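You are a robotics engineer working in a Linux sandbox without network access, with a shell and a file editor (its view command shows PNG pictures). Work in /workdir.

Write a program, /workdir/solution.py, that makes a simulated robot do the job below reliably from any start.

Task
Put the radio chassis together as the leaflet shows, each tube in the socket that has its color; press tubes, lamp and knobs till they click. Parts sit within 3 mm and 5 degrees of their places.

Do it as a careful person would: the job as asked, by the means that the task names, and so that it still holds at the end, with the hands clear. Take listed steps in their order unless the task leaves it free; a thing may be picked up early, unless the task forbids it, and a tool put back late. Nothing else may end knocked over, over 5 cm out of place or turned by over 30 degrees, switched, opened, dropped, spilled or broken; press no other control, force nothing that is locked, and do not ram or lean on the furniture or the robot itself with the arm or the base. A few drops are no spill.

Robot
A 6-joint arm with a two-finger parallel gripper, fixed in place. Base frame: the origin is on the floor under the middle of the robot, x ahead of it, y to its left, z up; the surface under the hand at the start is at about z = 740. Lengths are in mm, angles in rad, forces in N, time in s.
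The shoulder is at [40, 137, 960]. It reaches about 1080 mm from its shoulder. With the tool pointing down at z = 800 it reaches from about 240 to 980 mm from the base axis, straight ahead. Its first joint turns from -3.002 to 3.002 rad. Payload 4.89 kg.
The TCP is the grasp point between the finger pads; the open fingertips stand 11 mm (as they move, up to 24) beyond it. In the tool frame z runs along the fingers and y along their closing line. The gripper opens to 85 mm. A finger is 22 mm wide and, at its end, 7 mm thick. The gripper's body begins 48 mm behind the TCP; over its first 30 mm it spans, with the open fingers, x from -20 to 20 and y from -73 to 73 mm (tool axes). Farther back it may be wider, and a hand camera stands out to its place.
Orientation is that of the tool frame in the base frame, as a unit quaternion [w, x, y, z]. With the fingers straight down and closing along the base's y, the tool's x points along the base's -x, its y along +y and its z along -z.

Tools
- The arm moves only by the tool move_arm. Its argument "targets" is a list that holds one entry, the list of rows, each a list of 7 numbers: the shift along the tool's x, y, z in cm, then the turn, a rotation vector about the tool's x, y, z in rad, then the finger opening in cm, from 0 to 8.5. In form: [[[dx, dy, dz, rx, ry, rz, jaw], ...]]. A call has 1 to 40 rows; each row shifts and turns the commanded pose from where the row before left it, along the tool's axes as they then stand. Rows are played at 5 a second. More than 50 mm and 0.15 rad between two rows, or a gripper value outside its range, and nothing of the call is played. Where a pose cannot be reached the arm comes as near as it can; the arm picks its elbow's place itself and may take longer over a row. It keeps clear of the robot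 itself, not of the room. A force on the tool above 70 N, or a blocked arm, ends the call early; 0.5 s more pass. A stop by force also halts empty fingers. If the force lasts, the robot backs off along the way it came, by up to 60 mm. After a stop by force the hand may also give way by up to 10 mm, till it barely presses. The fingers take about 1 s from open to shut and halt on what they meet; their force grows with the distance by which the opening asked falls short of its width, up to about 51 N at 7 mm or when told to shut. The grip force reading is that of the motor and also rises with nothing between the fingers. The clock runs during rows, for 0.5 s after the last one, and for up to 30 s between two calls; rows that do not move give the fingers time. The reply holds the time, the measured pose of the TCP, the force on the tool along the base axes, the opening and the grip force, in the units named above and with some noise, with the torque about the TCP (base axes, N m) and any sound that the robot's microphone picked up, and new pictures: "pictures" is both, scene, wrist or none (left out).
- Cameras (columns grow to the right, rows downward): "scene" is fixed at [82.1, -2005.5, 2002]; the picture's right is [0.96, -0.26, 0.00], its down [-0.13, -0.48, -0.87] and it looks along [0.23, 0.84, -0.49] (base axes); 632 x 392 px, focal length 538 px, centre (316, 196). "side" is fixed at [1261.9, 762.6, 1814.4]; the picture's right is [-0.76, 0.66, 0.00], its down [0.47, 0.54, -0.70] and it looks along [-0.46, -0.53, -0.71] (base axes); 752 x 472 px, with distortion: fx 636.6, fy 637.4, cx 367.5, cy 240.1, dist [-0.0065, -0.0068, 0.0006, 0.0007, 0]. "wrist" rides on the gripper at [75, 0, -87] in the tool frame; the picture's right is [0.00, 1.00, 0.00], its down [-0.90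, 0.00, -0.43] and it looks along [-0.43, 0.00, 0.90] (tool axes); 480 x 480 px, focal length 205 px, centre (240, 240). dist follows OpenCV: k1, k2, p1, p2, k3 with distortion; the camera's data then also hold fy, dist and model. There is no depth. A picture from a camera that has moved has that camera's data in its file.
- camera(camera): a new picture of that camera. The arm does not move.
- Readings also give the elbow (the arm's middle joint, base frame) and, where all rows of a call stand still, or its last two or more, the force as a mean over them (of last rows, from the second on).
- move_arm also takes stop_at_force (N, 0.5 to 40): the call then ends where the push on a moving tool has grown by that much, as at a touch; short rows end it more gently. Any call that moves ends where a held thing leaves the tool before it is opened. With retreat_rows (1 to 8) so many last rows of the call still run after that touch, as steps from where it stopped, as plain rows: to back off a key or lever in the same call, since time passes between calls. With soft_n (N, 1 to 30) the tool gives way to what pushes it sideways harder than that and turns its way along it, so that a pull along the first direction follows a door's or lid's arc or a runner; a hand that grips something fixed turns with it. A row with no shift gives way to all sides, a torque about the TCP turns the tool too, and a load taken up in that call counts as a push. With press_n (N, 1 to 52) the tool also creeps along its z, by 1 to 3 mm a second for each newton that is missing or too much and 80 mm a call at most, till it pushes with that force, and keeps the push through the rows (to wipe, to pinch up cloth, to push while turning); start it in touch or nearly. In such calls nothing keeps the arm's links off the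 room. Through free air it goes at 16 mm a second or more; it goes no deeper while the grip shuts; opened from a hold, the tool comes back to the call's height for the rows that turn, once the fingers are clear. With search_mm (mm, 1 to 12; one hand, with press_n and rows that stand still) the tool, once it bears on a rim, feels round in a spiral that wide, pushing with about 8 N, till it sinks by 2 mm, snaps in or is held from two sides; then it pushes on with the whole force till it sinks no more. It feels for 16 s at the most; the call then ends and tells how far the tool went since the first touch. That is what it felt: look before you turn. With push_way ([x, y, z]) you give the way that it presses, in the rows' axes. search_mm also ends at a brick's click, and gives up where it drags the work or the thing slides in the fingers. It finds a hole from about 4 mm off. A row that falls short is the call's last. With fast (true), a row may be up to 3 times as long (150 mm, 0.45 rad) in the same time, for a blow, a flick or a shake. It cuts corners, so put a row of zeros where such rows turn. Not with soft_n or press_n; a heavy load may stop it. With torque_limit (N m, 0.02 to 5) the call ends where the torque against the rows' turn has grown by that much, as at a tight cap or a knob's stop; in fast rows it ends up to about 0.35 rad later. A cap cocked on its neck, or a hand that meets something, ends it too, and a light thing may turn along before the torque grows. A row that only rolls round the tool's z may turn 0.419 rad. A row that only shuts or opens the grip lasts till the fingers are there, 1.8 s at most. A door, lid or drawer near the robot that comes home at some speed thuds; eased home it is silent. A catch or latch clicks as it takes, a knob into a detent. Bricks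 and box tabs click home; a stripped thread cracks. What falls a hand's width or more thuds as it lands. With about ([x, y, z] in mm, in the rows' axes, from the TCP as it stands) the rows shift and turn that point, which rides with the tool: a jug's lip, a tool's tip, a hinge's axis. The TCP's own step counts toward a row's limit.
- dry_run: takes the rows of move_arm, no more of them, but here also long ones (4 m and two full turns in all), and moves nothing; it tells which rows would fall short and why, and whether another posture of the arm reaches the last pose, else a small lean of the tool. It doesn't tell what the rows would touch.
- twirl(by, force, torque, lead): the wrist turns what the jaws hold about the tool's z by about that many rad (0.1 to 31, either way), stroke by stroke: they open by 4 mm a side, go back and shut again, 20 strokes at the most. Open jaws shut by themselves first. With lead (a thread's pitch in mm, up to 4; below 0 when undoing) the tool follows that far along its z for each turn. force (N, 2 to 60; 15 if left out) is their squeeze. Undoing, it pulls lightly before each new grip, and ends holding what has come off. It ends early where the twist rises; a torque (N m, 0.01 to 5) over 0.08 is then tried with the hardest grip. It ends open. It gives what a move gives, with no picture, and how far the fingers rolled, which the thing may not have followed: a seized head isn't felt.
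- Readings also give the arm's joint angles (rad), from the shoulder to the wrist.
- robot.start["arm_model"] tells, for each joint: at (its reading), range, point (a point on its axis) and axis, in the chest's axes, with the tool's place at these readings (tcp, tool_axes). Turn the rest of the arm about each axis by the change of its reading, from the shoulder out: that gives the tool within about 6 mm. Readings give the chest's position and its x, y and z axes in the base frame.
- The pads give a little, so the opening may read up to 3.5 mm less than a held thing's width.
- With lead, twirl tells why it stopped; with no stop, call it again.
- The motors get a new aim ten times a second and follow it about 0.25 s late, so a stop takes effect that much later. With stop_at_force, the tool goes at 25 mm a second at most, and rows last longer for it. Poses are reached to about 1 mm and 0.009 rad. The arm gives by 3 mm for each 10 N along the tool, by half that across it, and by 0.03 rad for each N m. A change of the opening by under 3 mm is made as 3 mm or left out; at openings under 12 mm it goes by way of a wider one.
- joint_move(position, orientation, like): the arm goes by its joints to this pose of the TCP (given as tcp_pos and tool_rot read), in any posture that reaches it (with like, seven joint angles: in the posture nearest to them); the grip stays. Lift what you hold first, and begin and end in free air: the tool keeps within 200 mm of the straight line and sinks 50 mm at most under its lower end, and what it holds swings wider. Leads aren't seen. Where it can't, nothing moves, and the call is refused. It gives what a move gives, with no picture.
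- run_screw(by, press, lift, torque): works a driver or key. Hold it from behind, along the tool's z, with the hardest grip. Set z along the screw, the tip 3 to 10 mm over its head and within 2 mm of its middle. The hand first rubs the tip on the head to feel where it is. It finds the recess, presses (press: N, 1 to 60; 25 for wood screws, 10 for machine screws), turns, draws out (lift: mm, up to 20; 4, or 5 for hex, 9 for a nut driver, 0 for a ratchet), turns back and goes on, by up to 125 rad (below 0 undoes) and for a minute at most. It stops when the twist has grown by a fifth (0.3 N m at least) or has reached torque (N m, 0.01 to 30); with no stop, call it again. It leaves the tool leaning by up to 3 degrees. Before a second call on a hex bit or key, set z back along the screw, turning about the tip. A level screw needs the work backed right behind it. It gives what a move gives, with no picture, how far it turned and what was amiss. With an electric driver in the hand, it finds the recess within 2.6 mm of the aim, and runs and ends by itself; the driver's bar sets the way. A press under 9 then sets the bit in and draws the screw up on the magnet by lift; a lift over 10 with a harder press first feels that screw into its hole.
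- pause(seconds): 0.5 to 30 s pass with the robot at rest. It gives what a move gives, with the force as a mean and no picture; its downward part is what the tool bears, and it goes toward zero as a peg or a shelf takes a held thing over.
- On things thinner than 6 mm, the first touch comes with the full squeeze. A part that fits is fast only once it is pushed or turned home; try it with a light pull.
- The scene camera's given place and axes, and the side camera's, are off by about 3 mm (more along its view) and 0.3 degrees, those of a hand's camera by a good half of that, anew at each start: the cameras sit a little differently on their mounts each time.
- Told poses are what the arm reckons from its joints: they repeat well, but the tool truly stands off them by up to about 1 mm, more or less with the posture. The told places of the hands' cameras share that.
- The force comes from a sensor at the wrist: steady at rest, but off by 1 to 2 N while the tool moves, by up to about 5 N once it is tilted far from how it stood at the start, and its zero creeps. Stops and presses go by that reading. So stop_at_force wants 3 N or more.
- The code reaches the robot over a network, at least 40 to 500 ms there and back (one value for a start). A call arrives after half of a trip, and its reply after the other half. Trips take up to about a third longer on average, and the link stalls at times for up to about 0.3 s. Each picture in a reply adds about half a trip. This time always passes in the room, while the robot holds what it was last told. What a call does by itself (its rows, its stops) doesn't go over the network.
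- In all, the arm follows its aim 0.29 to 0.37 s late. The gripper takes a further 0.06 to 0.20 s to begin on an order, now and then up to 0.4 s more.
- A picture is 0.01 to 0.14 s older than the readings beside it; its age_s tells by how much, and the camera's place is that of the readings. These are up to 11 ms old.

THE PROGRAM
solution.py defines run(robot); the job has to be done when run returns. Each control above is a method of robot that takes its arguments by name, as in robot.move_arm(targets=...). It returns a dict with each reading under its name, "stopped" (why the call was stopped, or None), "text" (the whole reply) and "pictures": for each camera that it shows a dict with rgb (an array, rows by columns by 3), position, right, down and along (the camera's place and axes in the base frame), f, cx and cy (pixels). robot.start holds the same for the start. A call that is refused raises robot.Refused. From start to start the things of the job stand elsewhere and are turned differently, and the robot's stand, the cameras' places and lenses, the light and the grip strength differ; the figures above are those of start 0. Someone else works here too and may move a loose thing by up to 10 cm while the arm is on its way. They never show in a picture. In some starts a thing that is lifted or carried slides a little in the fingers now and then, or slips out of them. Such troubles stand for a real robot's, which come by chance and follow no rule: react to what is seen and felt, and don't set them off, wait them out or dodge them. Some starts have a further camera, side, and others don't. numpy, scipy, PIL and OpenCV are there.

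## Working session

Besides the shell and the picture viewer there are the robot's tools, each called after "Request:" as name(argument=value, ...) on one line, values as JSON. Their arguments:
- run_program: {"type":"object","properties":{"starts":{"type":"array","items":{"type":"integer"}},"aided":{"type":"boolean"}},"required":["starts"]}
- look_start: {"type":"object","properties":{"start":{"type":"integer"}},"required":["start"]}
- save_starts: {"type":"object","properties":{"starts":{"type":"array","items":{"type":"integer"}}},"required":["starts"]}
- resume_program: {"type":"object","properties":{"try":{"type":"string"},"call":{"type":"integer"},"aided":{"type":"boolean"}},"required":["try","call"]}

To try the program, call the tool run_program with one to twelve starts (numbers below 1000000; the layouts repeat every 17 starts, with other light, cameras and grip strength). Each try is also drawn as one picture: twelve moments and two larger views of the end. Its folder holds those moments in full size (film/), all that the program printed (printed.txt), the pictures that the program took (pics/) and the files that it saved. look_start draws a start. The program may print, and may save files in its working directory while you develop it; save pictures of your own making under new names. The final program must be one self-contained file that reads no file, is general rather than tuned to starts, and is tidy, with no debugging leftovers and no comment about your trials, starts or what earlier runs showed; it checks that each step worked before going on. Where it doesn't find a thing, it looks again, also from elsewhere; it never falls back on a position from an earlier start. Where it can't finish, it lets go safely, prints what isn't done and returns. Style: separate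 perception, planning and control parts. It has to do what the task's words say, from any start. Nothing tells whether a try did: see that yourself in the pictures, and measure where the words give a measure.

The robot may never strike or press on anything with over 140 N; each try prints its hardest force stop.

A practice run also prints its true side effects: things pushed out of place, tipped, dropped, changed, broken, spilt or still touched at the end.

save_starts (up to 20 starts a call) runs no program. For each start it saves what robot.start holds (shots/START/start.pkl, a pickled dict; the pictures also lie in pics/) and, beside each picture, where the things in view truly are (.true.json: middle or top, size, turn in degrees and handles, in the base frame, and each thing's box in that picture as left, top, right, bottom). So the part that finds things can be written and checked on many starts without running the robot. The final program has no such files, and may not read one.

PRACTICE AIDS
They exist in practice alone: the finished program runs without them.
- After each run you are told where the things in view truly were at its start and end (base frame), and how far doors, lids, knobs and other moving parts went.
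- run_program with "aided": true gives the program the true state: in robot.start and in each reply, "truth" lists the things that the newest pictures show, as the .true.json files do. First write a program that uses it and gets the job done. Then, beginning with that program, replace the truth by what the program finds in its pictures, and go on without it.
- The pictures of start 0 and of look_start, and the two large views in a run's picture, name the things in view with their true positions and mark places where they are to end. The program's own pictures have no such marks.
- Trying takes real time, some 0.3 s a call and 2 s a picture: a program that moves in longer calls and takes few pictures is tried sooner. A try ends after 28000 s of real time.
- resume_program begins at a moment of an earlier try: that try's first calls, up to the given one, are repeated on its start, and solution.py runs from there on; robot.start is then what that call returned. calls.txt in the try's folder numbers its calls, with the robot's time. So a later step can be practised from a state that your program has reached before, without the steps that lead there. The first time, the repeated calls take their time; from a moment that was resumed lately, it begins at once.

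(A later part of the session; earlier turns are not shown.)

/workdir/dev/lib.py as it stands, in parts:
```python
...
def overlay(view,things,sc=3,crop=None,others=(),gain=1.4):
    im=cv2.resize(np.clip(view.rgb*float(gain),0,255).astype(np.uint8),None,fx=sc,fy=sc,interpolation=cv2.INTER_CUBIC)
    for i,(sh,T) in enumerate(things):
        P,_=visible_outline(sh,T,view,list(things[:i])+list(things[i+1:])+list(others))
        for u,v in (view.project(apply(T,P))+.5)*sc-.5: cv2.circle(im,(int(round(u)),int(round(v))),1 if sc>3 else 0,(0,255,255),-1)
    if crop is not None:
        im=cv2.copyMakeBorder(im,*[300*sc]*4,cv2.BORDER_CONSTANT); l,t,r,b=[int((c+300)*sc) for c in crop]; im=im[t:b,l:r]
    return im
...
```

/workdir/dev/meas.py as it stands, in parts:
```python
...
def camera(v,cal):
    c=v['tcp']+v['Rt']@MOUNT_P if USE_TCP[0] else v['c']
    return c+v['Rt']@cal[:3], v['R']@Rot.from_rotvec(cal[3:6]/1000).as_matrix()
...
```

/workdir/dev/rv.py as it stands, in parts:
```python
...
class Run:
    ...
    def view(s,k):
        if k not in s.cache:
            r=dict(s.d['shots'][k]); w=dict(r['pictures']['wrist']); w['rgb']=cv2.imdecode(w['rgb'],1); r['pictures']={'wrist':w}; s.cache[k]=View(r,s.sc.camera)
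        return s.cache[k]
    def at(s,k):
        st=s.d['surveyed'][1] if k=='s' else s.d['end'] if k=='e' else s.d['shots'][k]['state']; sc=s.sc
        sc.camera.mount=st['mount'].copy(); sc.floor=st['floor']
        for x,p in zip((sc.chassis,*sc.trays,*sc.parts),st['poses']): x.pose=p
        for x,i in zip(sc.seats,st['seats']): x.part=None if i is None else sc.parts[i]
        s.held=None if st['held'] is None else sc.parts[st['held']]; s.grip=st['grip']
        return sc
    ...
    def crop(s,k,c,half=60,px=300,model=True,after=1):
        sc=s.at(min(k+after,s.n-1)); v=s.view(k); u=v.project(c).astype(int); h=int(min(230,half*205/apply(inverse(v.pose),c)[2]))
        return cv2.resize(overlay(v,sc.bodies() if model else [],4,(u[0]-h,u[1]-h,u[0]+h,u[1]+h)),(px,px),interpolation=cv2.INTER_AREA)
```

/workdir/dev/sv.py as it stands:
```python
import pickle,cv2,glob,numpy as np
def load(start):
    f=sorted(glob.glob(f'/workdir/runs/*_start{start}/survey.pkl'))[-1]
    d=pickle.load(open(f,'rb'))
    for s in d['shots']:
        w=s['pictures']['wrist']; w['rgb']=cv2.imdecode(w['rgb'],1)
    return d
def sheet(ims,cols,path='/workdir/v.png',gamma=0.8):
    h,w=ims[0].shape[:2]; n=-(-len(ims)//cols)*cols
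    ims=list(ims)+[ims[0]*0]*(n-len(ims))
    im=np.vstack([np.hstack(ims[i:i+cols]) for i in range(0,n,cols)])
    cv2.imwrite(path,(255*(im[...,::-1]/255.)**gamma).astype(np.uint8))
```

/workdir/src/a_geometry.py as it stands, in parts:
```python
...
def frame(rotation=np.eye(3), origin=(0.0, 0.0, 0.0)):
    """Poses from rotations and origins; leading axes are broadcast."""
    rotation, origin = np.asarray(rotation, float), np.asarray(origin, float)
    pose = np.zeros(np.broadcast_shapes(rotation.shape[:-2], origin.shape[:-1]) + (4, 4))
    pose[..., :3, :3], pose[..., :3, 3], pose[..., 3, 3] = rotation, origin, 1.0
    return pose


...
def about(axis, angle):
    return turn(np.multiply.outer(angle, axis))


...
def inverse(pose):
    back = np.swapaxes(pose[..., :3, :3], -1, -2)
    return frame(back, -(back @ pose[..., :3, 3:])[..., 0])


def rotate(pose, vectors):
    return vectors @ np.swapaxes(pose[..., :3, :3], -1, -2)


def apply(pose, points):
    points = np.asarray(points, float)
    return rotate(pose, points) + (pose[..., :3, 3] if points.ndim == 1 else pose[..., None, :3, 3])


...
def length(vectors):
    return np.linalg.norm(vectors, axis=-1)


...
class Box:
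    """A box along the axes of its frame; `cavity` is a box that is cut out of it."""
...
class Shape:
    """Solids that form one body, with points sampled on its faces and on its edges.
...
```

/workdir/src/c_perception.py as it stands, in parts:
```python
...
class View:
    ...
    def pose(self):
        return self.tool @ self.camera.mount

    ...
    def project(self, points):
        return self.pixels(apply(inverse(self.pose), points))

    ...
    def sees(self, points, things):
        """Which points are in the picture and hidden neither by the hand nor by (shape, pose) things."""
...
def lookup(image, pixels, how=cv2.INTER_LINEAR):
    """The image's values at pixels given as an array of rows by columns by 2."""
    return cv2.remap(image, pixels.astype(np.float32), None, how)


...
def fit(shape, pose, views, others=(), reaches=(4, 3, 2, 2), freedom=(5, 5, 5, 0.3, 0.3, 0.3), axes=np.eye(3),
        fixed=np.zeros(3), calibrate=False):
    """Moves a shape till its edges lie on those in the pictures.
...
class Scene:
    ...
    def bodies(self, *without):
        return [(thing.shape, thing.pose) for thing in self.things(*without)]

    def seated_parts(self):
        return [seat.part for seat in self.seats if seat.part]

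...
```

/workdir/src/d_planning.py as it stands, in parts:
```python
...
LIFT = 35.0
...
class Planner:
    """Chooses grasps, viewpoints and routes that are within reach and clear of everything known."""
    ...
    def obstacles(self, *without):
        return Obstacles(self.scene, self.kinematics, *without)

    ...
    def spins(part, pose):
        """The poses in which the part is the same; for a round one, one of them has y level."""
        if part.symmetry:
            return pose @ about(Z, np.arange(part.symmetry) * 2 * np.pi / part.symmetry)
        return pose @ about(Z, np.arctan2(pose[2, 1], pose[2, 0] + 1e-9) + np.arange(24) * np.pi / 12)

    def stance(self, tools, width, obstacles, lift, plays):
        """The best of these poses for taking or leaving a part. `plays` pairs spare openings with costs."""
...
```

View /workdir/runs/014_start306/film.png

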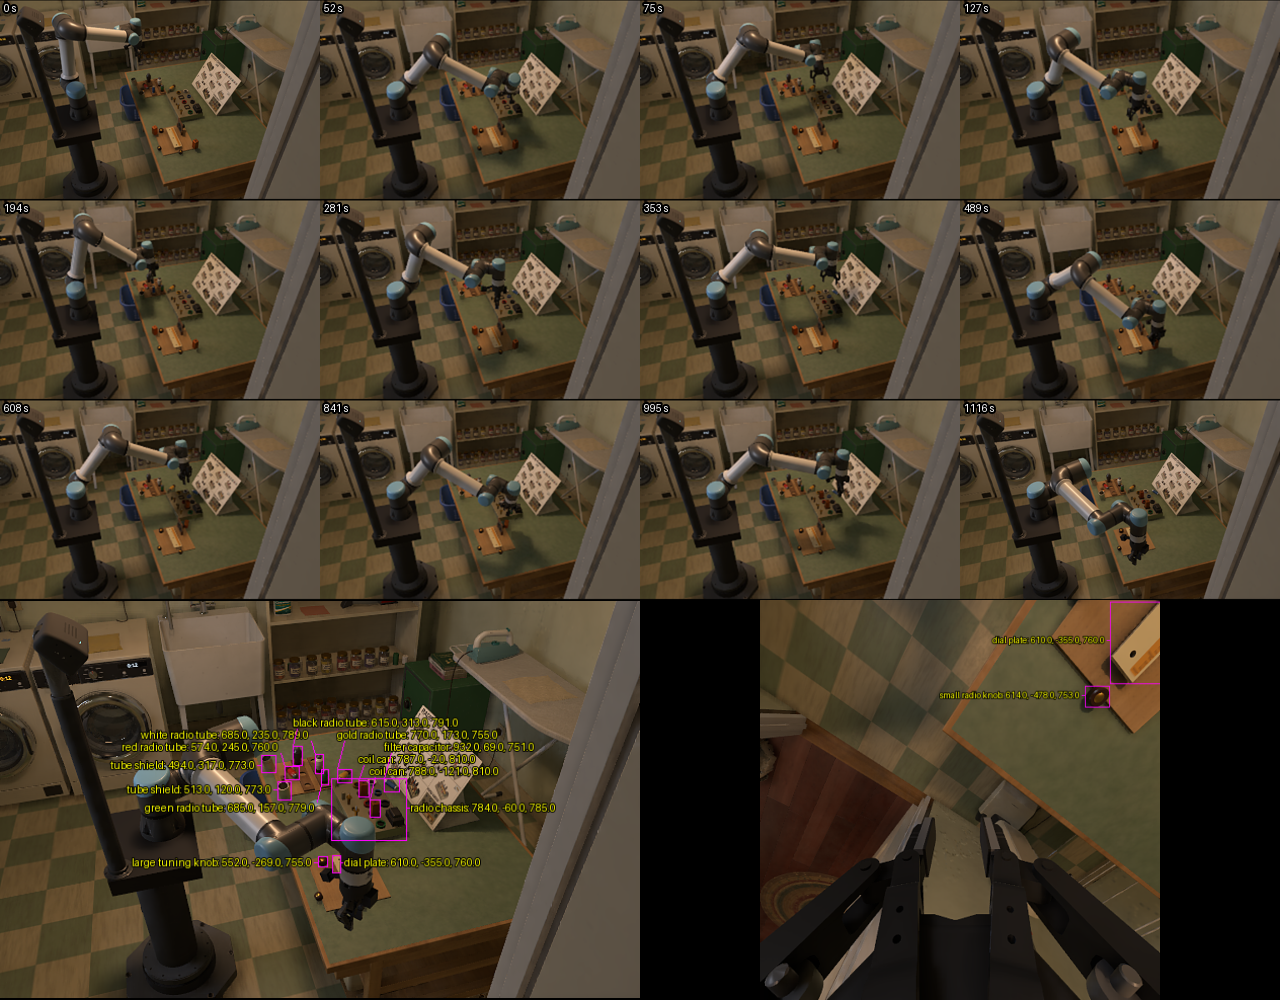

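```bash
cd /workdir && cat dev/rv.py dev/lib.py
```

```text
"""helpers for recorded runs"""
from lib import *
import lib
LOG=[]; lib.report=LOG.append
class Run:
    def __init__(s,name):
        s.dir=sorted(glob.glob(f'/workdir/runs/{name}' if '_' in str(name) else f'/workdir/runs/*_start{name}'))[-1]
        s.d=d=pickle.load(open(s.dir+'/views.pkl','rb')); s.start=d['start']; s.sc=Scene(s.start); s.cache={}; s.n=len(d['shots'])
        s.sc.camera.learn_light([s.view(k) for k in range(9)])
    def view(s,k):
        if k not in s.cache:
            r=dict(s.d['shots'][k]); w=dict(r['pictures']['wrist']); w['rgb']=cv2.imdecode(w['rgb'],1); r['pictures']={'wrist':w}; s.cache[k]=View(r,s.sc.camera)
        return s.cache[k]
    def at(s,k):
        st=s.d['surveyed'][1] if k=='s' else s.d['end'] if k=='e' else s.d['shots'][k]['state']; sc=s.sc
        sc.camera.mount=st['mount'].copy(); sc.floor=st['floor']
        for x,p in zip((sc.chassis,*sc.trays,*sc.parts),st['poses']): x.pose=p
        for x,i in zip(sc.seats,st['seats']): x.part=None if i is None else sc.parts[i]
        s.held=None if st['held'] is None else sc.parts[st['held']]; s.grip=st['grip']
        return sc
    def part(s,name,i=0): return [p for p in s.sc.parts if name in p.name][i]
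    def crop(s,k,c,half=60,px=300,model=True,after=1):
        sc=s.at(min(k+after,s.n-1)); v=s.view(k); u=v.project(c).astype(int); h=int(min(230,half*205/apply(inverse(v.pose),c)[2]))
        return cv2.resize(overlay(v,sc.bodies() if model else [],4,(u[0]-h,u[1]-h,u[0]+h,u[1]+h)),(px,px),interpolation=cv2.INTER_AREA)
import glob,sys,pickle,time
sys.path.insert(0,'/workdir/dev')
for f in sorted(glob.glob('/workdir/src/[a-z]_*.py')): exec(compile(open(f).read(),f,'exec'))
from sv import load,sheet
np.set_printoptions(suppress=True,linewidth=170,precision=2)
STARTS=[102,103,104,122]+list(range(106,119))
def views_of(s):
    d=load(s); st=dict(d['start']); 
    w=dict(d['shots'][0]['pictures']['wrist']); T=frame(np.transpose(st['arm_model']['tool_axes']),st['tcp_pos'])@frame([[0,-0.9025,-0.4307],[1,0,0],[0,-0.4307,0.9025]],[75,0,-87.4])
    w.update(right=T[:3,0],down=T[:3,1],along=T[:3,2],position=T[:3,3]); st['pictures']={'wrist':w}
    cam=Camera(st); return d,cam,[View(r,cam) for r in d['shots']]
def overlay(view,things,sc=3,crop=None,others=(),gain=1.4):
    im=cv2.resize(np.clip(view.rgb*float(gain),0,255).astype(np.uint8),None,fx=sc,fy=sc,interpolation=cv2.INTER_CUBIC)
    for i,(sh,T) in enumerate(things):
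        P,_=visible_outline(sh,T,view,list(things[:i])+list(things[i+1:])+list(others))
        for u,v in (view.project(apply(T,P))+.5)*sc-.5: cv2.circle(im,(int(round(u)),int(round(v))),1 if sc>3 else 0,(0,255,255),-1)
    if crop is not None:
        im=cv2.copyMakeBorder(im,*[300*sc]*4,cv2.BORDER_CONSTANT); l,t,r,b=[int((c+300)*sc) for c in crop]; im=im[t:b,l:r]
    return im
def closeups(views,things,c,n=4,half=55,px=260,others=()):
    vs=sorted([v for v in views if v.sees(c[None],[])[0] and v.frames(v.project(c),25)],key=lambda v:length(v.pose[:3,3]-c))[:n]; out=[]
    for v in vs:
        u=v.project(c); h=int(min(200,half*205/apply(inverse(v.pose),c)[2])); u=u.astype(int)
        out.append(cv2.resize(overlay(v,things,4,(u[0]-h,u[1]-h,u[0]+h,u[1]+h),others),(px,px),interpolation=cv2.INTER_AREA))
    return out+[np.zeros((px,px,3),np.uint8)]*(n-len(out))
```

```bash
cd /workdir/dev && cat > t40.py <<'E'
from rv import *
r=Run('014_start306'); a=[overlay(r.view(k),[],1) for k in (33,34,35,36,37,77)]
r2=Run('014_start310'); b=[overlay(r2.view(k),[],1) for k in (38,39,41)]
im=np.vstack([np.hstack(a[:3]),np.hstack(a[3:]),np.hstack(b)])
cv2.imwrite('/workdir/v.png',im[...,::-1])
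E
python t40.py
```

```text
(no output)
```

View /workdir/v.png

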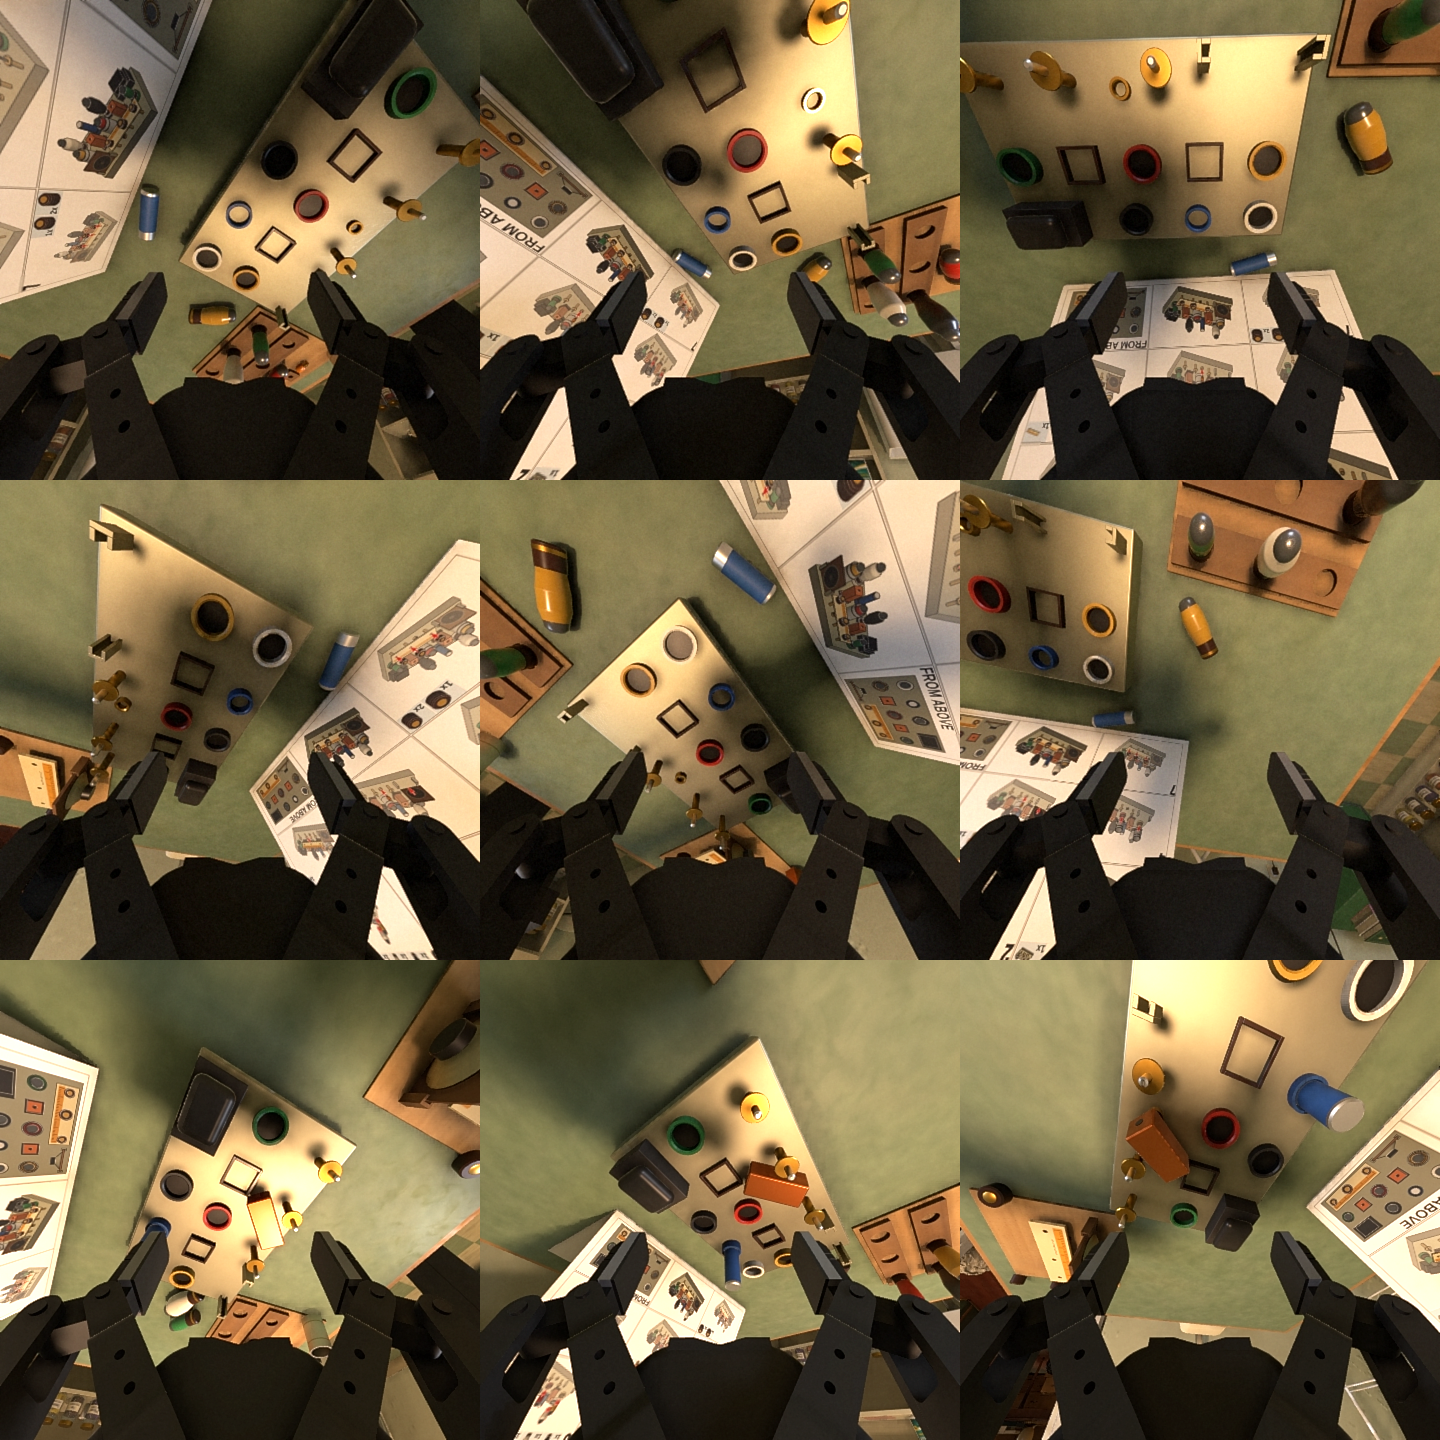

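```bash
cd /workdir && grep -c "left the tool" runs/01[1-4]*/log.txt; grep -h "held " runs/014_start3{06,08,09,10}/log.txt | cut -c1-110 | awk '{print}' | head -70; cd dev; cat > t41.py <<'E'
from rv import *
r=Run('014_start310'); sc=r.at('e'); pl=Planner(sc,r.start)
can=[p for p in sc.parts if p.name=='coil can' and p not in sc.seated_parts()][0]
print(inverse(sc.chassis.pose)@can.pose)
ob=pl.obstacles(can)
for g in can.grasps:
    s=pl.stance(pl.spins(can,can.pose)@g.tool,g.width,ob,LIFT,((16, 0), (10, 0.2), (6, 0.6)))
    if s.tool is not None: print(g.tool[:3,3],g.tool[:3,2],s.cost,s.opening)
cv2.imwrite('/workdir/v.png',np.hstack([r.crop(k,can.middle,70,400) for k in (38,41,43,44)])[...,::-1])
E
python t41.py
```

```text
runs/011_start102/log.txt:0
runs/012_start205/log.txt:2
runs/012_start207/log.txt:1
runs/012_start209/log.txt:0
runs/012_start212/log.txt:1
runs/012_start213/log.txt:0
runs/012_start218/log.txt:0
runs/013_start207/log.txt:0
runs/013_start209/log.txt:0
runs/013_start212/log.txt:0
runs/013_start213/log.txt:0
runs/014_start306/log.txt:2
runs/014_start308/log.txt:0
runs/014_start309/log.txt:0
runs/014_start310/log.txt:1
    #38 t219 [843.9  -7.7 905.1] e[-1.3  1.1 39. ] r0.003 F[ 0.5  0.4 -0.7] w0.0 g35.0 pictures stopped in row
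  held coil can 0.58 n35 foot [ 0.1 -0.   0.1] deg [-0. -0. -0.]
    #111 t494 [ 768.  -124.6  913.7] e[ -19.  -122.8   57. ] r0.344 F[-0.5  0.3 -0.3] w0.0 g23.2 pictures stop
  held coil can 0.81 n35 foot [ 0.1 -0.  -1.1] deg [-0.  -0.5  0. ]
  held capacitor 0.58 n33 foot [0.2 0.  2. ] deg [0.  0.7 0. ]
  held coil can 0.53 n35 foot [ 0.1 -0.   0.4] deg [ 0.  -0.5 -0. ]
  held coil can 0.61 n35 foot [-0.   0.   0.1] deg [-0.  -0.4  0. ]
  held black tube 0.42 n46 foot [ 1.2 -0.  -0.3] deg [0.  1.5 0. ]
    #98 t455 [ 836.4 -184.7  847.7] e[-2.4 -0.8 -4.5] r0.029 F[-1.91  1.11  6.99] w37.6 g41.6 press_n search_m
  held white tube 0.53 n38 foot [-2.4  0.   0.5] deg [ 0.  -1.8  0. ]
    #123 t547 [854.1 -31.7 846. ] e[-0.8  0.8 -5. ] r0.015 F[-1.66 -0.2   7.28] w34.4 g42.1 press_n search_mm 
  held green tube 0.42 n37 foot [ 0.8  0.  -0.5] deg [0.  1.4 0. ]
  held red tube 0.49 n38 foot [-1.4  0.  -0.8] deg [-0.  -2.1 -0. ]
  held red tube 0.41 n38 foot [ 0.1  0.  -0.1] deg [ 0.   0.2 -0. ]
  held gold tube 0.45 n38 foot [ 0.   0.  -0.1] deg [-0.   0.2 -0. ]
  held shield 0.64 n50 foot [ 0.1 -0.  -0. ] deg [0.  0.1 0. ]
  held shield 0.55 n50 foot [-0.1 -0.  -0.1] deg [-0.   0.1  0. ]
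  held lamp 0.61 n23 foot [-2.5 -0.   1.2] deg [ 0.  -5.8 -0. ]
  held lamp 0.62 n23 foot [ 0. -0.  0.] deg [-0. -0.  0.]
  held speaker 0.52 n23 foot [-1.1  0.   0.4] deg [-0.  -0.5 -0. ]
  held dial plate 0.61 n55 foot [-0.6  0.  -0. ] deg [-0.   0.1  0. ]
  held small knob 0.66 n23 foot [-0.1  0.  -0.1] deg [-0.  0. -0.]
  held large knob 0.57 n30 foot [-0.3  0.  -0.8] deg [-0.  -0.6 -0. ]
  held small knob 0.67 n23 foot [-0.1  0.  -0. ] deg [-0. -0. -0.]
    #350 t1358 [ 718.8 -131.6  851.2] e[ 0.1 -0.3 -6.9] r0.000 F[-0.25  0.41  5.74] w24.8 g41.7 press_n search
  held capacitor 0.74 n34 foot [ 0.2 -0.   1.9] deg [0.  0.6 0. ]
  held coil can 0.73 n35 foot [-0.1 -0.  -0.2] deg [-0. -1.  0.]
  held coil can 0.80 n38 foot [-0.1  0.   1. ] deg [ 0.   0.6 -0. ]
  held coil can 0.82 n35 foot [-3.  -0.   2.7] deg [-0.  -4.2  0. ]
  held coil can 0.82 n35 foot [ 0.1 -0.  -0. ] deg [ 0.   0.1 -0. ]
  held black tube 0.53 n43 foot [ 0.2  0.  -0.1] deg [-0.   0.3 -0. ]
  held white tube 0.71 n44 foot [-0.8 -0.1  0.9] deg [ 0.   0.3 -0. ]
  held green tube 0.63 n43 foot [-0.7 -0.   0.5] deg [ 0.  -0.9 -0. ]
    #145 t613 [ 792.9 -289.8  838.4] e[-0.3  1.1 -4. ] r0.029 F[-0.21  3.42  6.69] w26.6 g38.7 press_n search_
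  held red tube 0.52 n37 foot [ 0.1 -0.   0. ] deg [-0.   0.1  0. ]
  held gold tube 0.65 n37 foot [0.1 0.  0. ] deg [ 0.   0.2 -0. ]
  held shield 0.77 n52 foot [-0.  -0.1 -0. ] deg [-0.  0. -0.]
  held shield 0.50 n47 foot [ 0.6 -0.  -0.3] deg [-0.   1.8 -0. ]
    #231 t881 [810.2 -49.6 834.7] e[  0.7  -0.2 -10.9] r0.013 F[-1.92  1.33  5.16] w39.2 g39.1 press_n search_
  held lamp 0.65 n27 foot [ 0.9 -0.   0.9] deg [ 0.   5.6 -0. ]
  held lamp 0.67 n27 foot [-0.1 -0.  -0. ] deg [-0.  0.  0.]
  held speaker 0.68 n111 foot [-0.2 -0.2 -0.3] deg [-0.   0.2 -0. ]
  held speaker 0.67 n25 foot [ 1.8 -0.   3.5] deg [-0.   0.7 -0.1]
  held speaker 0.62 n24 foot [ 0.1 -0.   0. ] deg [-0.   0.1 -0. ]
  held dial plate 0.76 n46 foot [-0.3 -0.1  0.1] deg [ 0.  -0.2 -0.1]
  held small knob 0.83 n23 foot [ 0.4 -0.   2.4] deg [ 0.   0.2 -0. ]
  held large knob 0.78 n30 foot [-0.   0.  -0.5] deg [-0.   0.9  0. ]
  held small knob 0.87 n24 foot [-0.1 -0.  -0.6] deg [-0.   0.2  0. ]
  held capacitor 0.74 n33 foot [0.2 0.  0.1] deg [-0.  -0.1 -0. ]
    #50 t252 [ 857.2 -164.2  879.6] e[ 0.9  0.1 23. ] r0.008 F[-0.9  0.4 -0.2] w0.0 g27.8 pictures stopped in 
  held coil can 0.65 n35 foot [-0.   0.   0.2] deg [-0.  -0.8  0. ]
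[[ -0.14  -0.68  -0.72 -22.37]
 [  0.13  -0.73   0.67 -50.71]
 [ -0.98   0.     0.19  52.76]
 [  0.     0.     0.     1.  ]]Traceback (most recent call last):
  File "/workdir/dev/t41.py", line 9, in <module>
    cv2.imwrite('/workdir/v.png',np.hstack([r.crop(k,can.middle,70,400) for k in (38,41,43,44)])[...,::-1])
                                                     ^^^^^^^^^^
  File "/workdir/src/b_models.py", line 167, in middle
    return apply(self.pose, self.shape.middle)
  File "/workdir/src/a_geometry.py", line 63, in apply
    return rotate(pose, points) + (pose[..., :3, 3] if points.ndim == 1 else pose[..., None, :3, 3])
           ~~~~~~^^^^^^^^^^^^^^
  File "/workdir/src/a_geometry.py", line 58, in rotate
    return vectors @ np.swapaxes(pose[..., :3, :3], -1, -2)
                                 ~~~~^^^^^^^^^^^^^
TypeError: 'NoneType' object is not subscriptable
```

View /workdir/v.png

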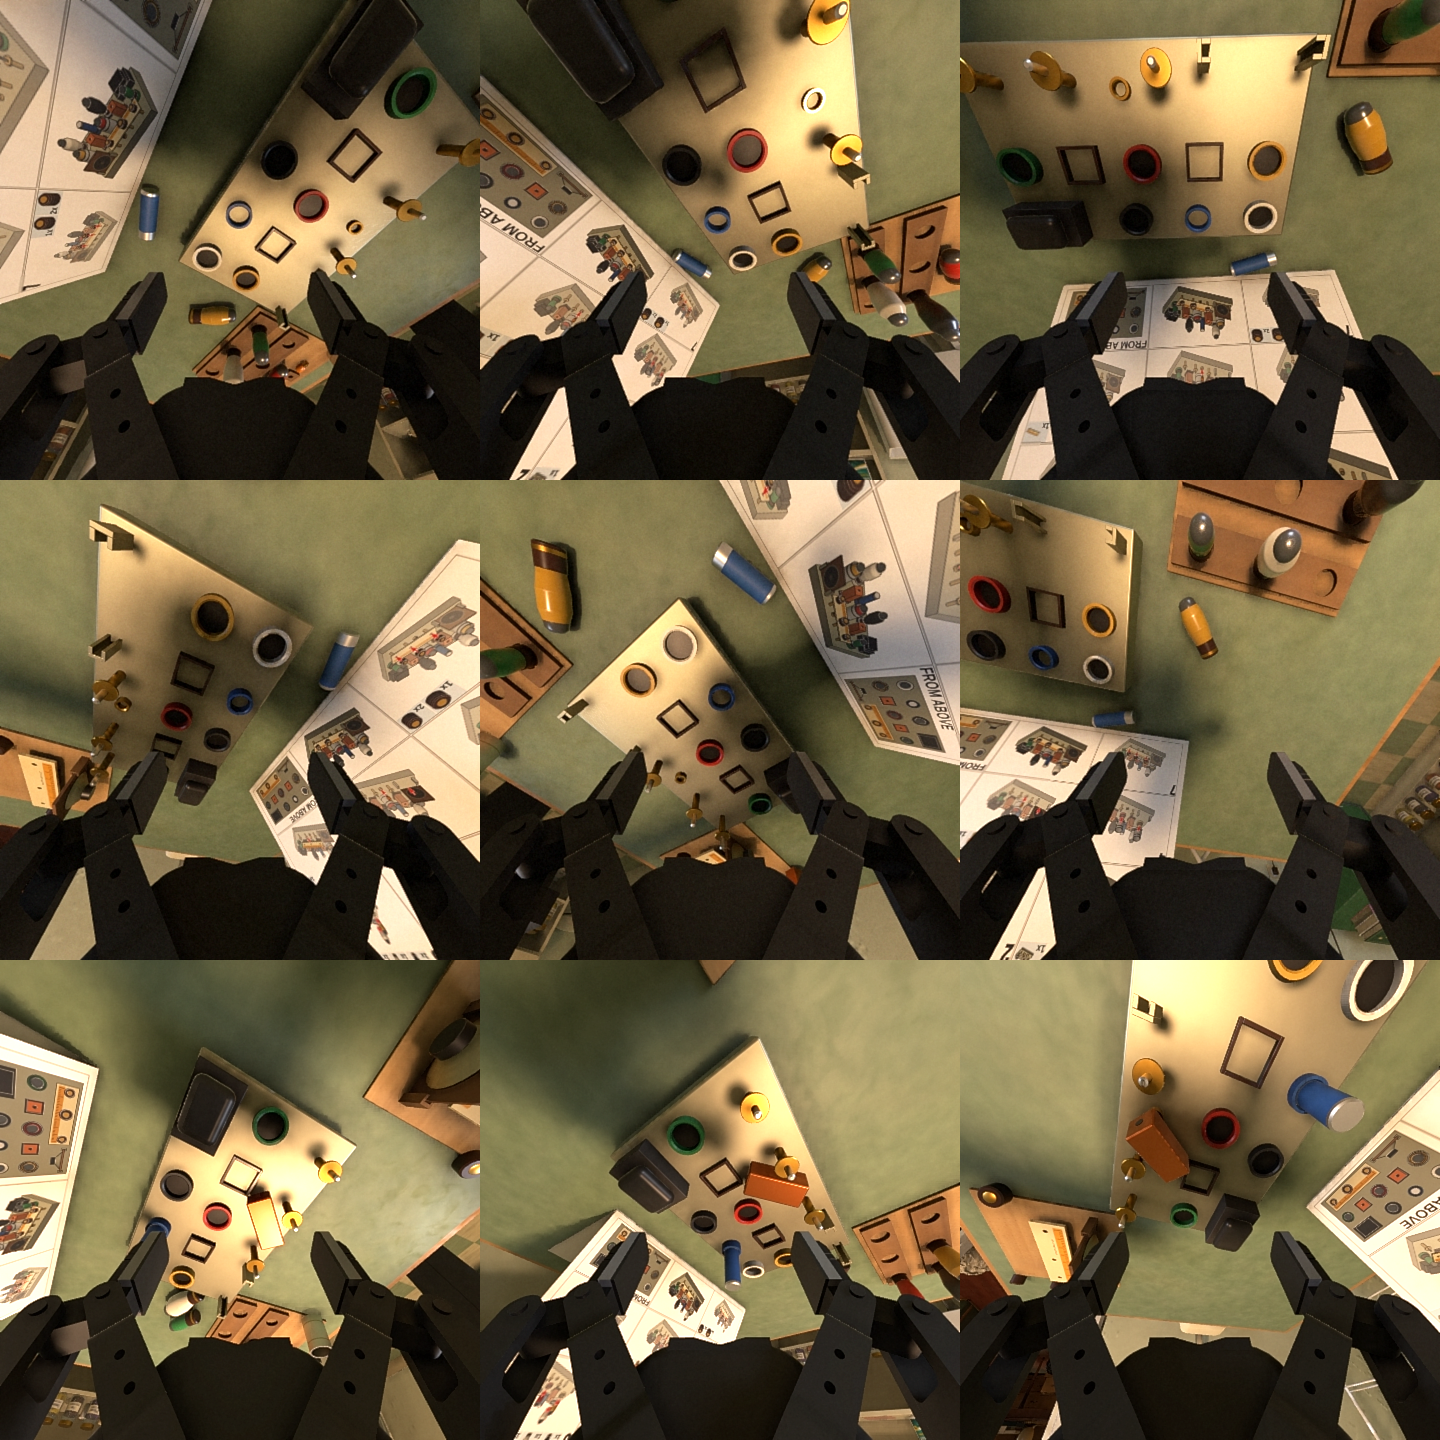

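```bash
cd /workdir; grep -n -A9 "PLAN coil can.*stage\|lean 12>75" runs/014_start306/log.txt | cut -c1-200; cd dev; cat > t41.py <<'E'
from rv import *
r=Run('014_start306'); c=np.array([732,-260,757.])
cv2.imwrite('/workdir/v.png',np.hstack([r.crop(k,c,75,400) for k in (97,98,99,100)])[...,::-1])
E
python t41.py
```

```text
301:PLAN coil can [ 731.9 -259.8  757.3] tilt 83.0 az -117 yaw -157.9 lean 24>60 stage cost 4.6 open 34 w 28
302-    #124 t563 [ 749.4 -223.   877.5] e[-0.  -0.3  0.1] r0.002 F[0.17 0.3  0.05] w34.4 g0.1  
303-    #125 t570 [ 737.2 -255.9  871.9] e[ 8.  21.6 56.3] r1.270 F[-0.4 -0.3 -0.4] w34.4 g0.1 pictures 
304-    #126 t576 [ 729.7 -277.3  815.7] e[0.5 0.2 0.1] r0.004 F[-0.02 -0.65 -0.44] w34.4 g0.1 pictures 
305-    view 100
306-  watch 
307-  track coil can True 0.60 n285 foot [-0.   0.3  0.5] deg [ 1.  -0.1  0.4]
308-    #127 t581 [ 734.3 -260.6  778. ] e[ 0.4 -0.4  3.6] r0.004 F[ 0.4 -0.3 -0.4] w34.4 g0.0 stop_at_force stopped in row 19: the force on the tool changed by as much as was asked; the commanded pos
309-    #128 t583 [ 728.9 -278.   815.5] e[-0.5  0.4  0.2] r0.004 F[-0.1   0.38 -0.56] w34.4 g0.0  
310-TROUBLE coil can: the fingers met something
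--
430:PLAN coil can [ 731.6 -259.8  757.9] tilt 84.0 az -117 yaw -163.3 lean 25>60 stage cost 4.7 open 34 w 28
431-    #185 t826 [ 714.7 -296.9  877.6] e[ 0.1 -0.1 -0.3] r0.002 F[ 0.3  -0.38 -0.43] w34.4 g0.1  
432-    #186 t829 [ 728.9 -278.5  816.2] e[-0.1  0.1  0.3] r0.005 F[-0.13 -0.71 -1.14] w34.4 g0.1 pictures 
433-    view 154
434-  watch 
435-  track coil can True 0.63 n286 foot [-0.1  0.   0.6] deg [ 1.1 -0.2  0.3]
436-    #187 t834 [ 733.1 -262.5  780.6] e[-0.3 -1.7  5.6] r0.010 F[ 0.  -0.8 -0.5] w34.4 g0.1 stop_at_force stopped in row 18: the force on the tool changed by as much as was asked; the commanded pos
437-    #188 t836 [ 728.6 -280.4  815.6] e[-0.3 -0.5  0.1] r0.005 F[-0.26 -0.38 -1.31] w34.4 g0.0  
438-TROUBLE coil can: the fingers met something
439-    #189 t841 [ 728.2 -280.9  910.4] e[-0.7 -1.  -0.5] r0.004 F[-0.51 -0.53 -1.4 ] w34.4 g0.0 stop_at_force 
--
450:PLAN coil can [ 731.5 -259.6  758.2] tilt 85.0 az -117 yaw -167.7 lean 12>75 seat cost 4.8 open 38 w 28
451-    #193 t871 [ 714.2 -297.   877.9] e[-0.2 -0.2 -0.3] r0.003 F[ 0.01 -1.17 -1.  ] w38.4 g0.0  
452-    #194 t874 [ 731.4 -274.3  817.4] e[ 0.1 -0.3  0.4] r0.002 F[-0.03 -0.9  -0.89] w38.4 g0.1 pictures 
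453-    view 158
454-  watch 
455-  track coil can True 0.67 n293 foot [ 0.3  0.2 -0.3] deg [0.2 0.1 0.1]
456-    #195 t879 [ 731.3 -265.1  772.6] e[ 0.3 -0.3  0.1] r0.008 F[-0.22 -0.27 -0.51] w38.4 g0.0 stop_at_force 
457-    #196 t881 [ 730.5 -264.7  772.9] e[-0.5  0.1  0.4] r0.009 F[-0.48  0.41 -0.77] w28.1 g43.7  
458-    #197 t884 [ 730.9 -264.8  806.9] e[-0.1 -0.  -0.6] r0.009 F[ 0.1 -1.  -1.3] w28.1 g43.8  
459-    #198 t889 [ 761.5 -107.2  897.4] e[ -25.3 -119.7   57.7] r0.758 F[-0.7 -0.5 -0.6] w28.1 g43.6 pictures 
```

View /workdir/v.png

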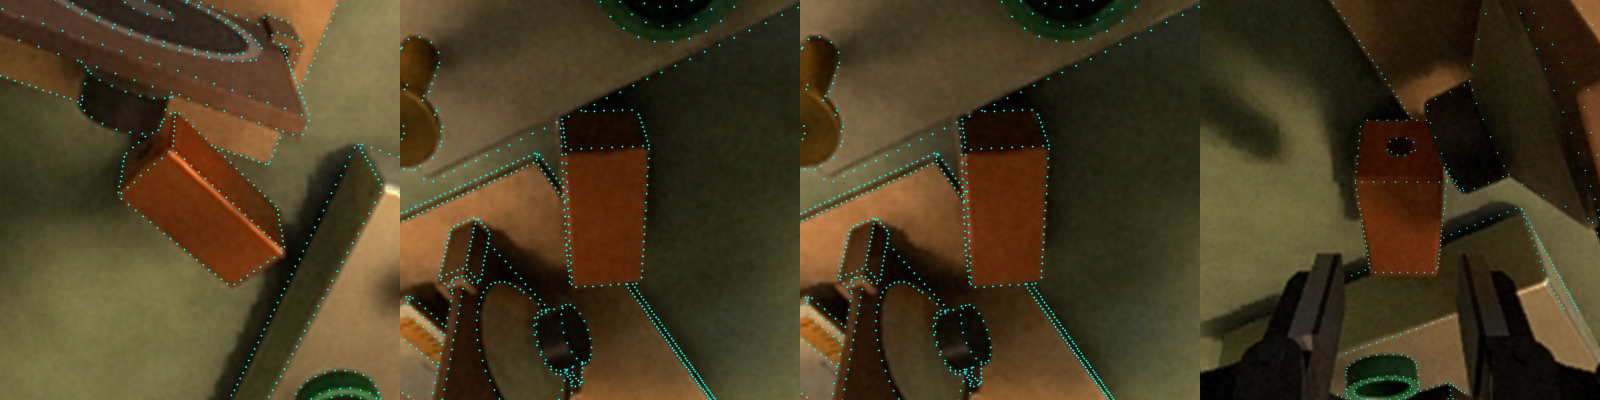

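```bash
cd /workdir/dev; cat > t41.py <<'E'
from rv import *
r=Run('014_start306'); sc=r.at('s')
a=[overlay(r.view(k),[],1,gain=1.1) for k in range(16)]
for k,x in enumerate(a): cv2.putText(x,str(k),(10,470),0,1.2,(255,255,0),2)
im=np.vstack([np.hstack(a[i:i+4]) for i in (0,4,8,12)])
cv2.imwrite('/workdir/v.png',cv2.resize(im,None,fx=.75,fy=.75,interpolation=cv2.INTER_AREA)[...,::-1])
E
python t41.py
```

```text
(no output)
```

View /workdir/v.png

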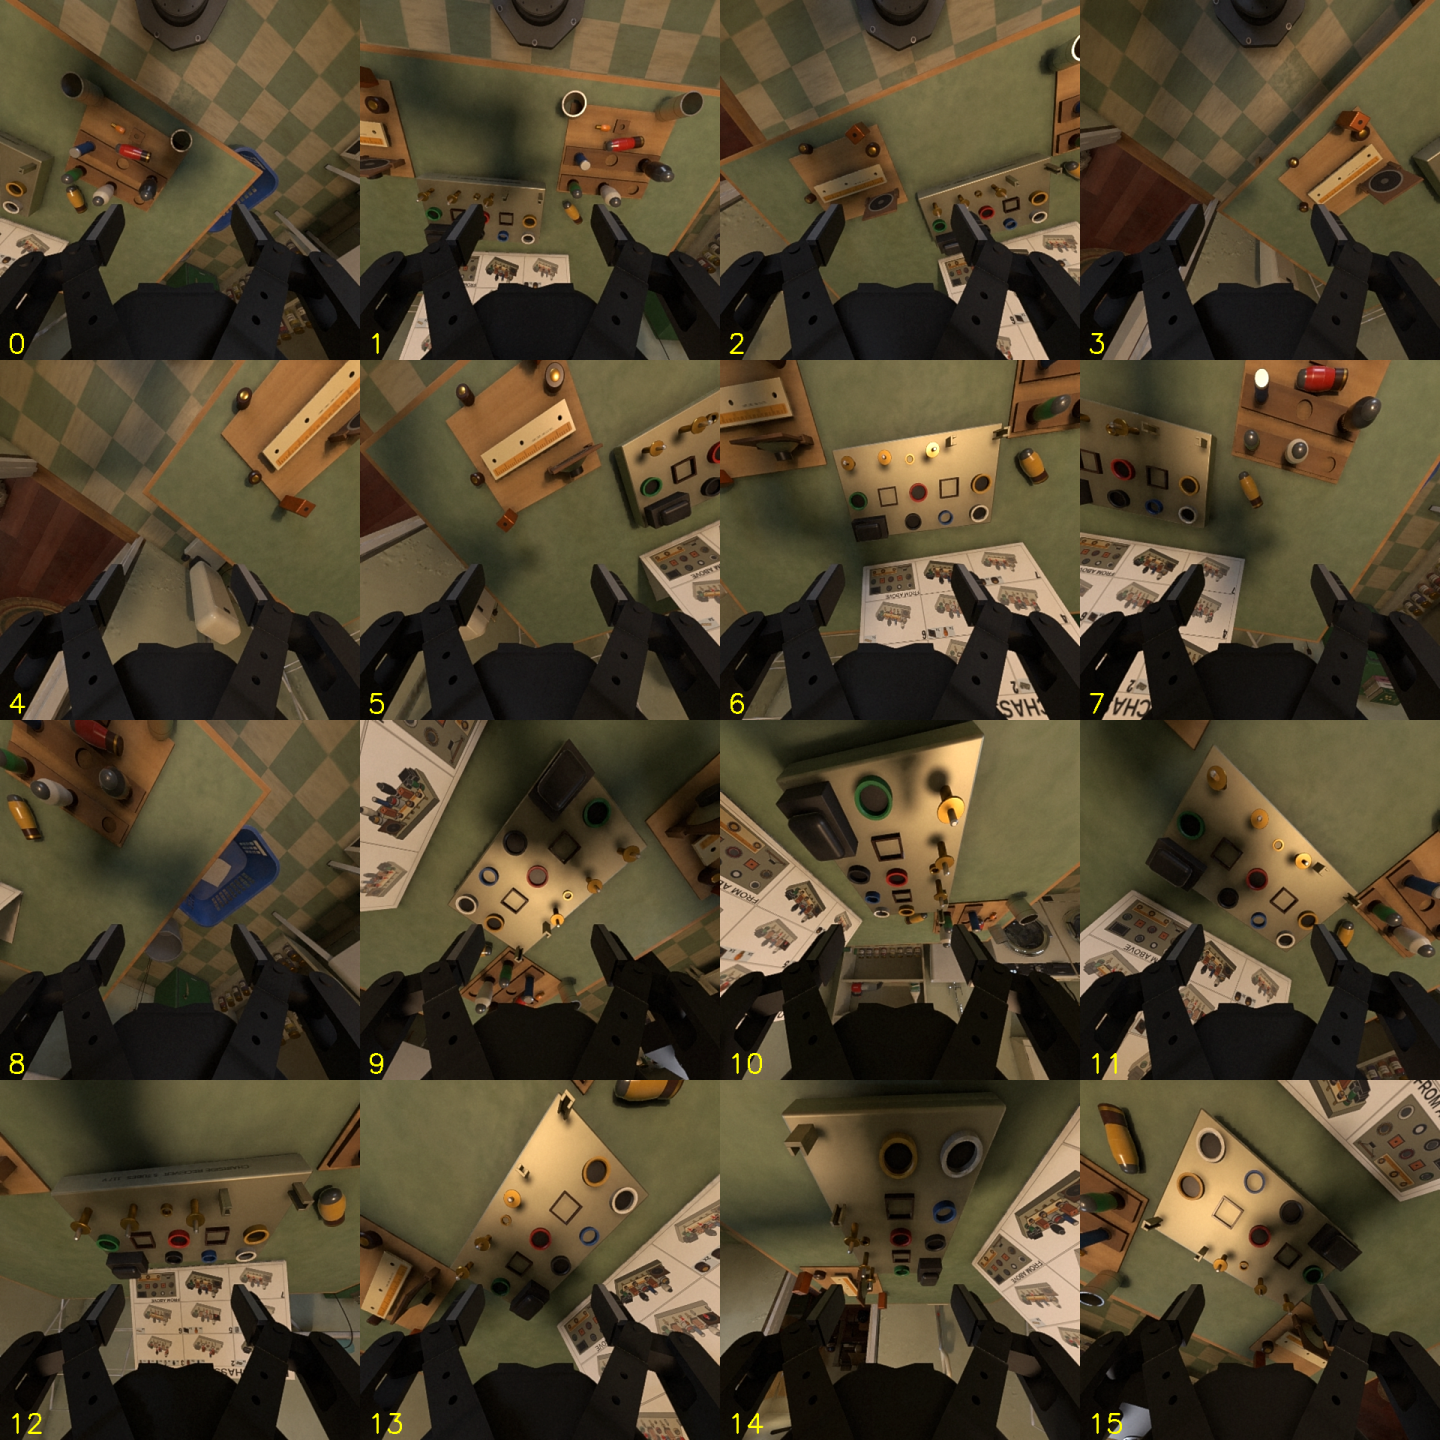

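```bash
cd /workdir/dev; cat > t42.py <<'E'
from rv import *
r=Run('014_start306'); sc=r.at('s'); V=[r.view(k) for k in list(range(16))+[33,34,35,36,37]]
def ground(v,uv,z):
    d=rotate(v.pose,np.array([*((np.array(uv)-v.centre)/v.focal),1.])); e=v.pose[:3,3]; return e+d*(z-e[2])/d[2]
a,b=ground(V[6],(193,273),sc.floor+2),ground(V[6],(405,244),sc.floor+2); print(a,b,length(a-b))
yaw=np.arctan2(*(b-a)[1::-1])-np.pi/2
best=[]
for W in (length(a-b)+np.array([-6,-3,0,3,6])):
  for H in (330,):
    sh=Shape([Box((0,-W/2,-1),(H,W/2,0),'white')],8)
    P=frame(origin=(a+b)/2)@about(Z,yaw)@about(Y,-np.radians(53))
    m=fit(sh,P,V,sc.bodies(),(12,9,7,5,4,3,2,2),(8,8,8,.05,.1,.05))
    print(W,H,m.support,m.count,m.pose[:3,3]-[0,0,sc.floor],np.degrees(np.arcsin(m.pose[2,0])),np.degrees(np.arcsin(m.pose[2,1]))); best.append((m.support,sh,m.pose))
_,sh,P=max(best,key=lambda x:x[0])
pts=apply(P,sh.points); 
for v in V[6],V[9],V[12]:
    s=v.sees(pts,sc.bodies()); print(np.percentile(lookup(v.colours,v.project(pts[s])[None])[0]-sc.camera.table_colour,[25,50,75],axis=0).T)
cv2.imwrite('/workdir/v.png',np.hstack([overlay(V[k],[(sh,P)],1,gain=1.1) for k in (6,9,12)])[...,::-1])
E
python t42.py
```

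```text
[ 969.38 -217.3   742.87] [954.43 204.12 742.87] 421.68721124163756
415.68721124163756 330 0.7898083946424456 1203.0 [961.   -10.41   3.44] 61.56147806729768 -0.0755889843404774
418.68721124163756 330 0.836260653546369 1201.0 [960.98 -12.22   3.64] 61.12272677679447 -0.12575665824926763
421.68721124163756 330 0.8888959167397391 1218.0 [961.07 -12.83   3.54] 60.23739943650605 -0.01638138450398806
424.68721124163756 330 0.831250255423266 1219.0 [961.17 -11.47   3.32] 59.27216738171802 -0.2698876144235721
427.68721124163756 330 0.7828823768794158 1221.0 [961.16  -9.98   3.2 ] 58.72350828098235 -0.3884571391432317
[[0.08 0.09 0.11]
 [0.15 0.21 0.24]
 [0.04 0.48 0.65]]
[[ 0.09  0.09  0.11]
 [ 0.12  0.19  0.22]
 [-0.01  0.48  0.59]]
[[0.09 0.11 0.13]
 [0.12 0.17 0.2 ]
 [0.08 0.46 0.52]]
```

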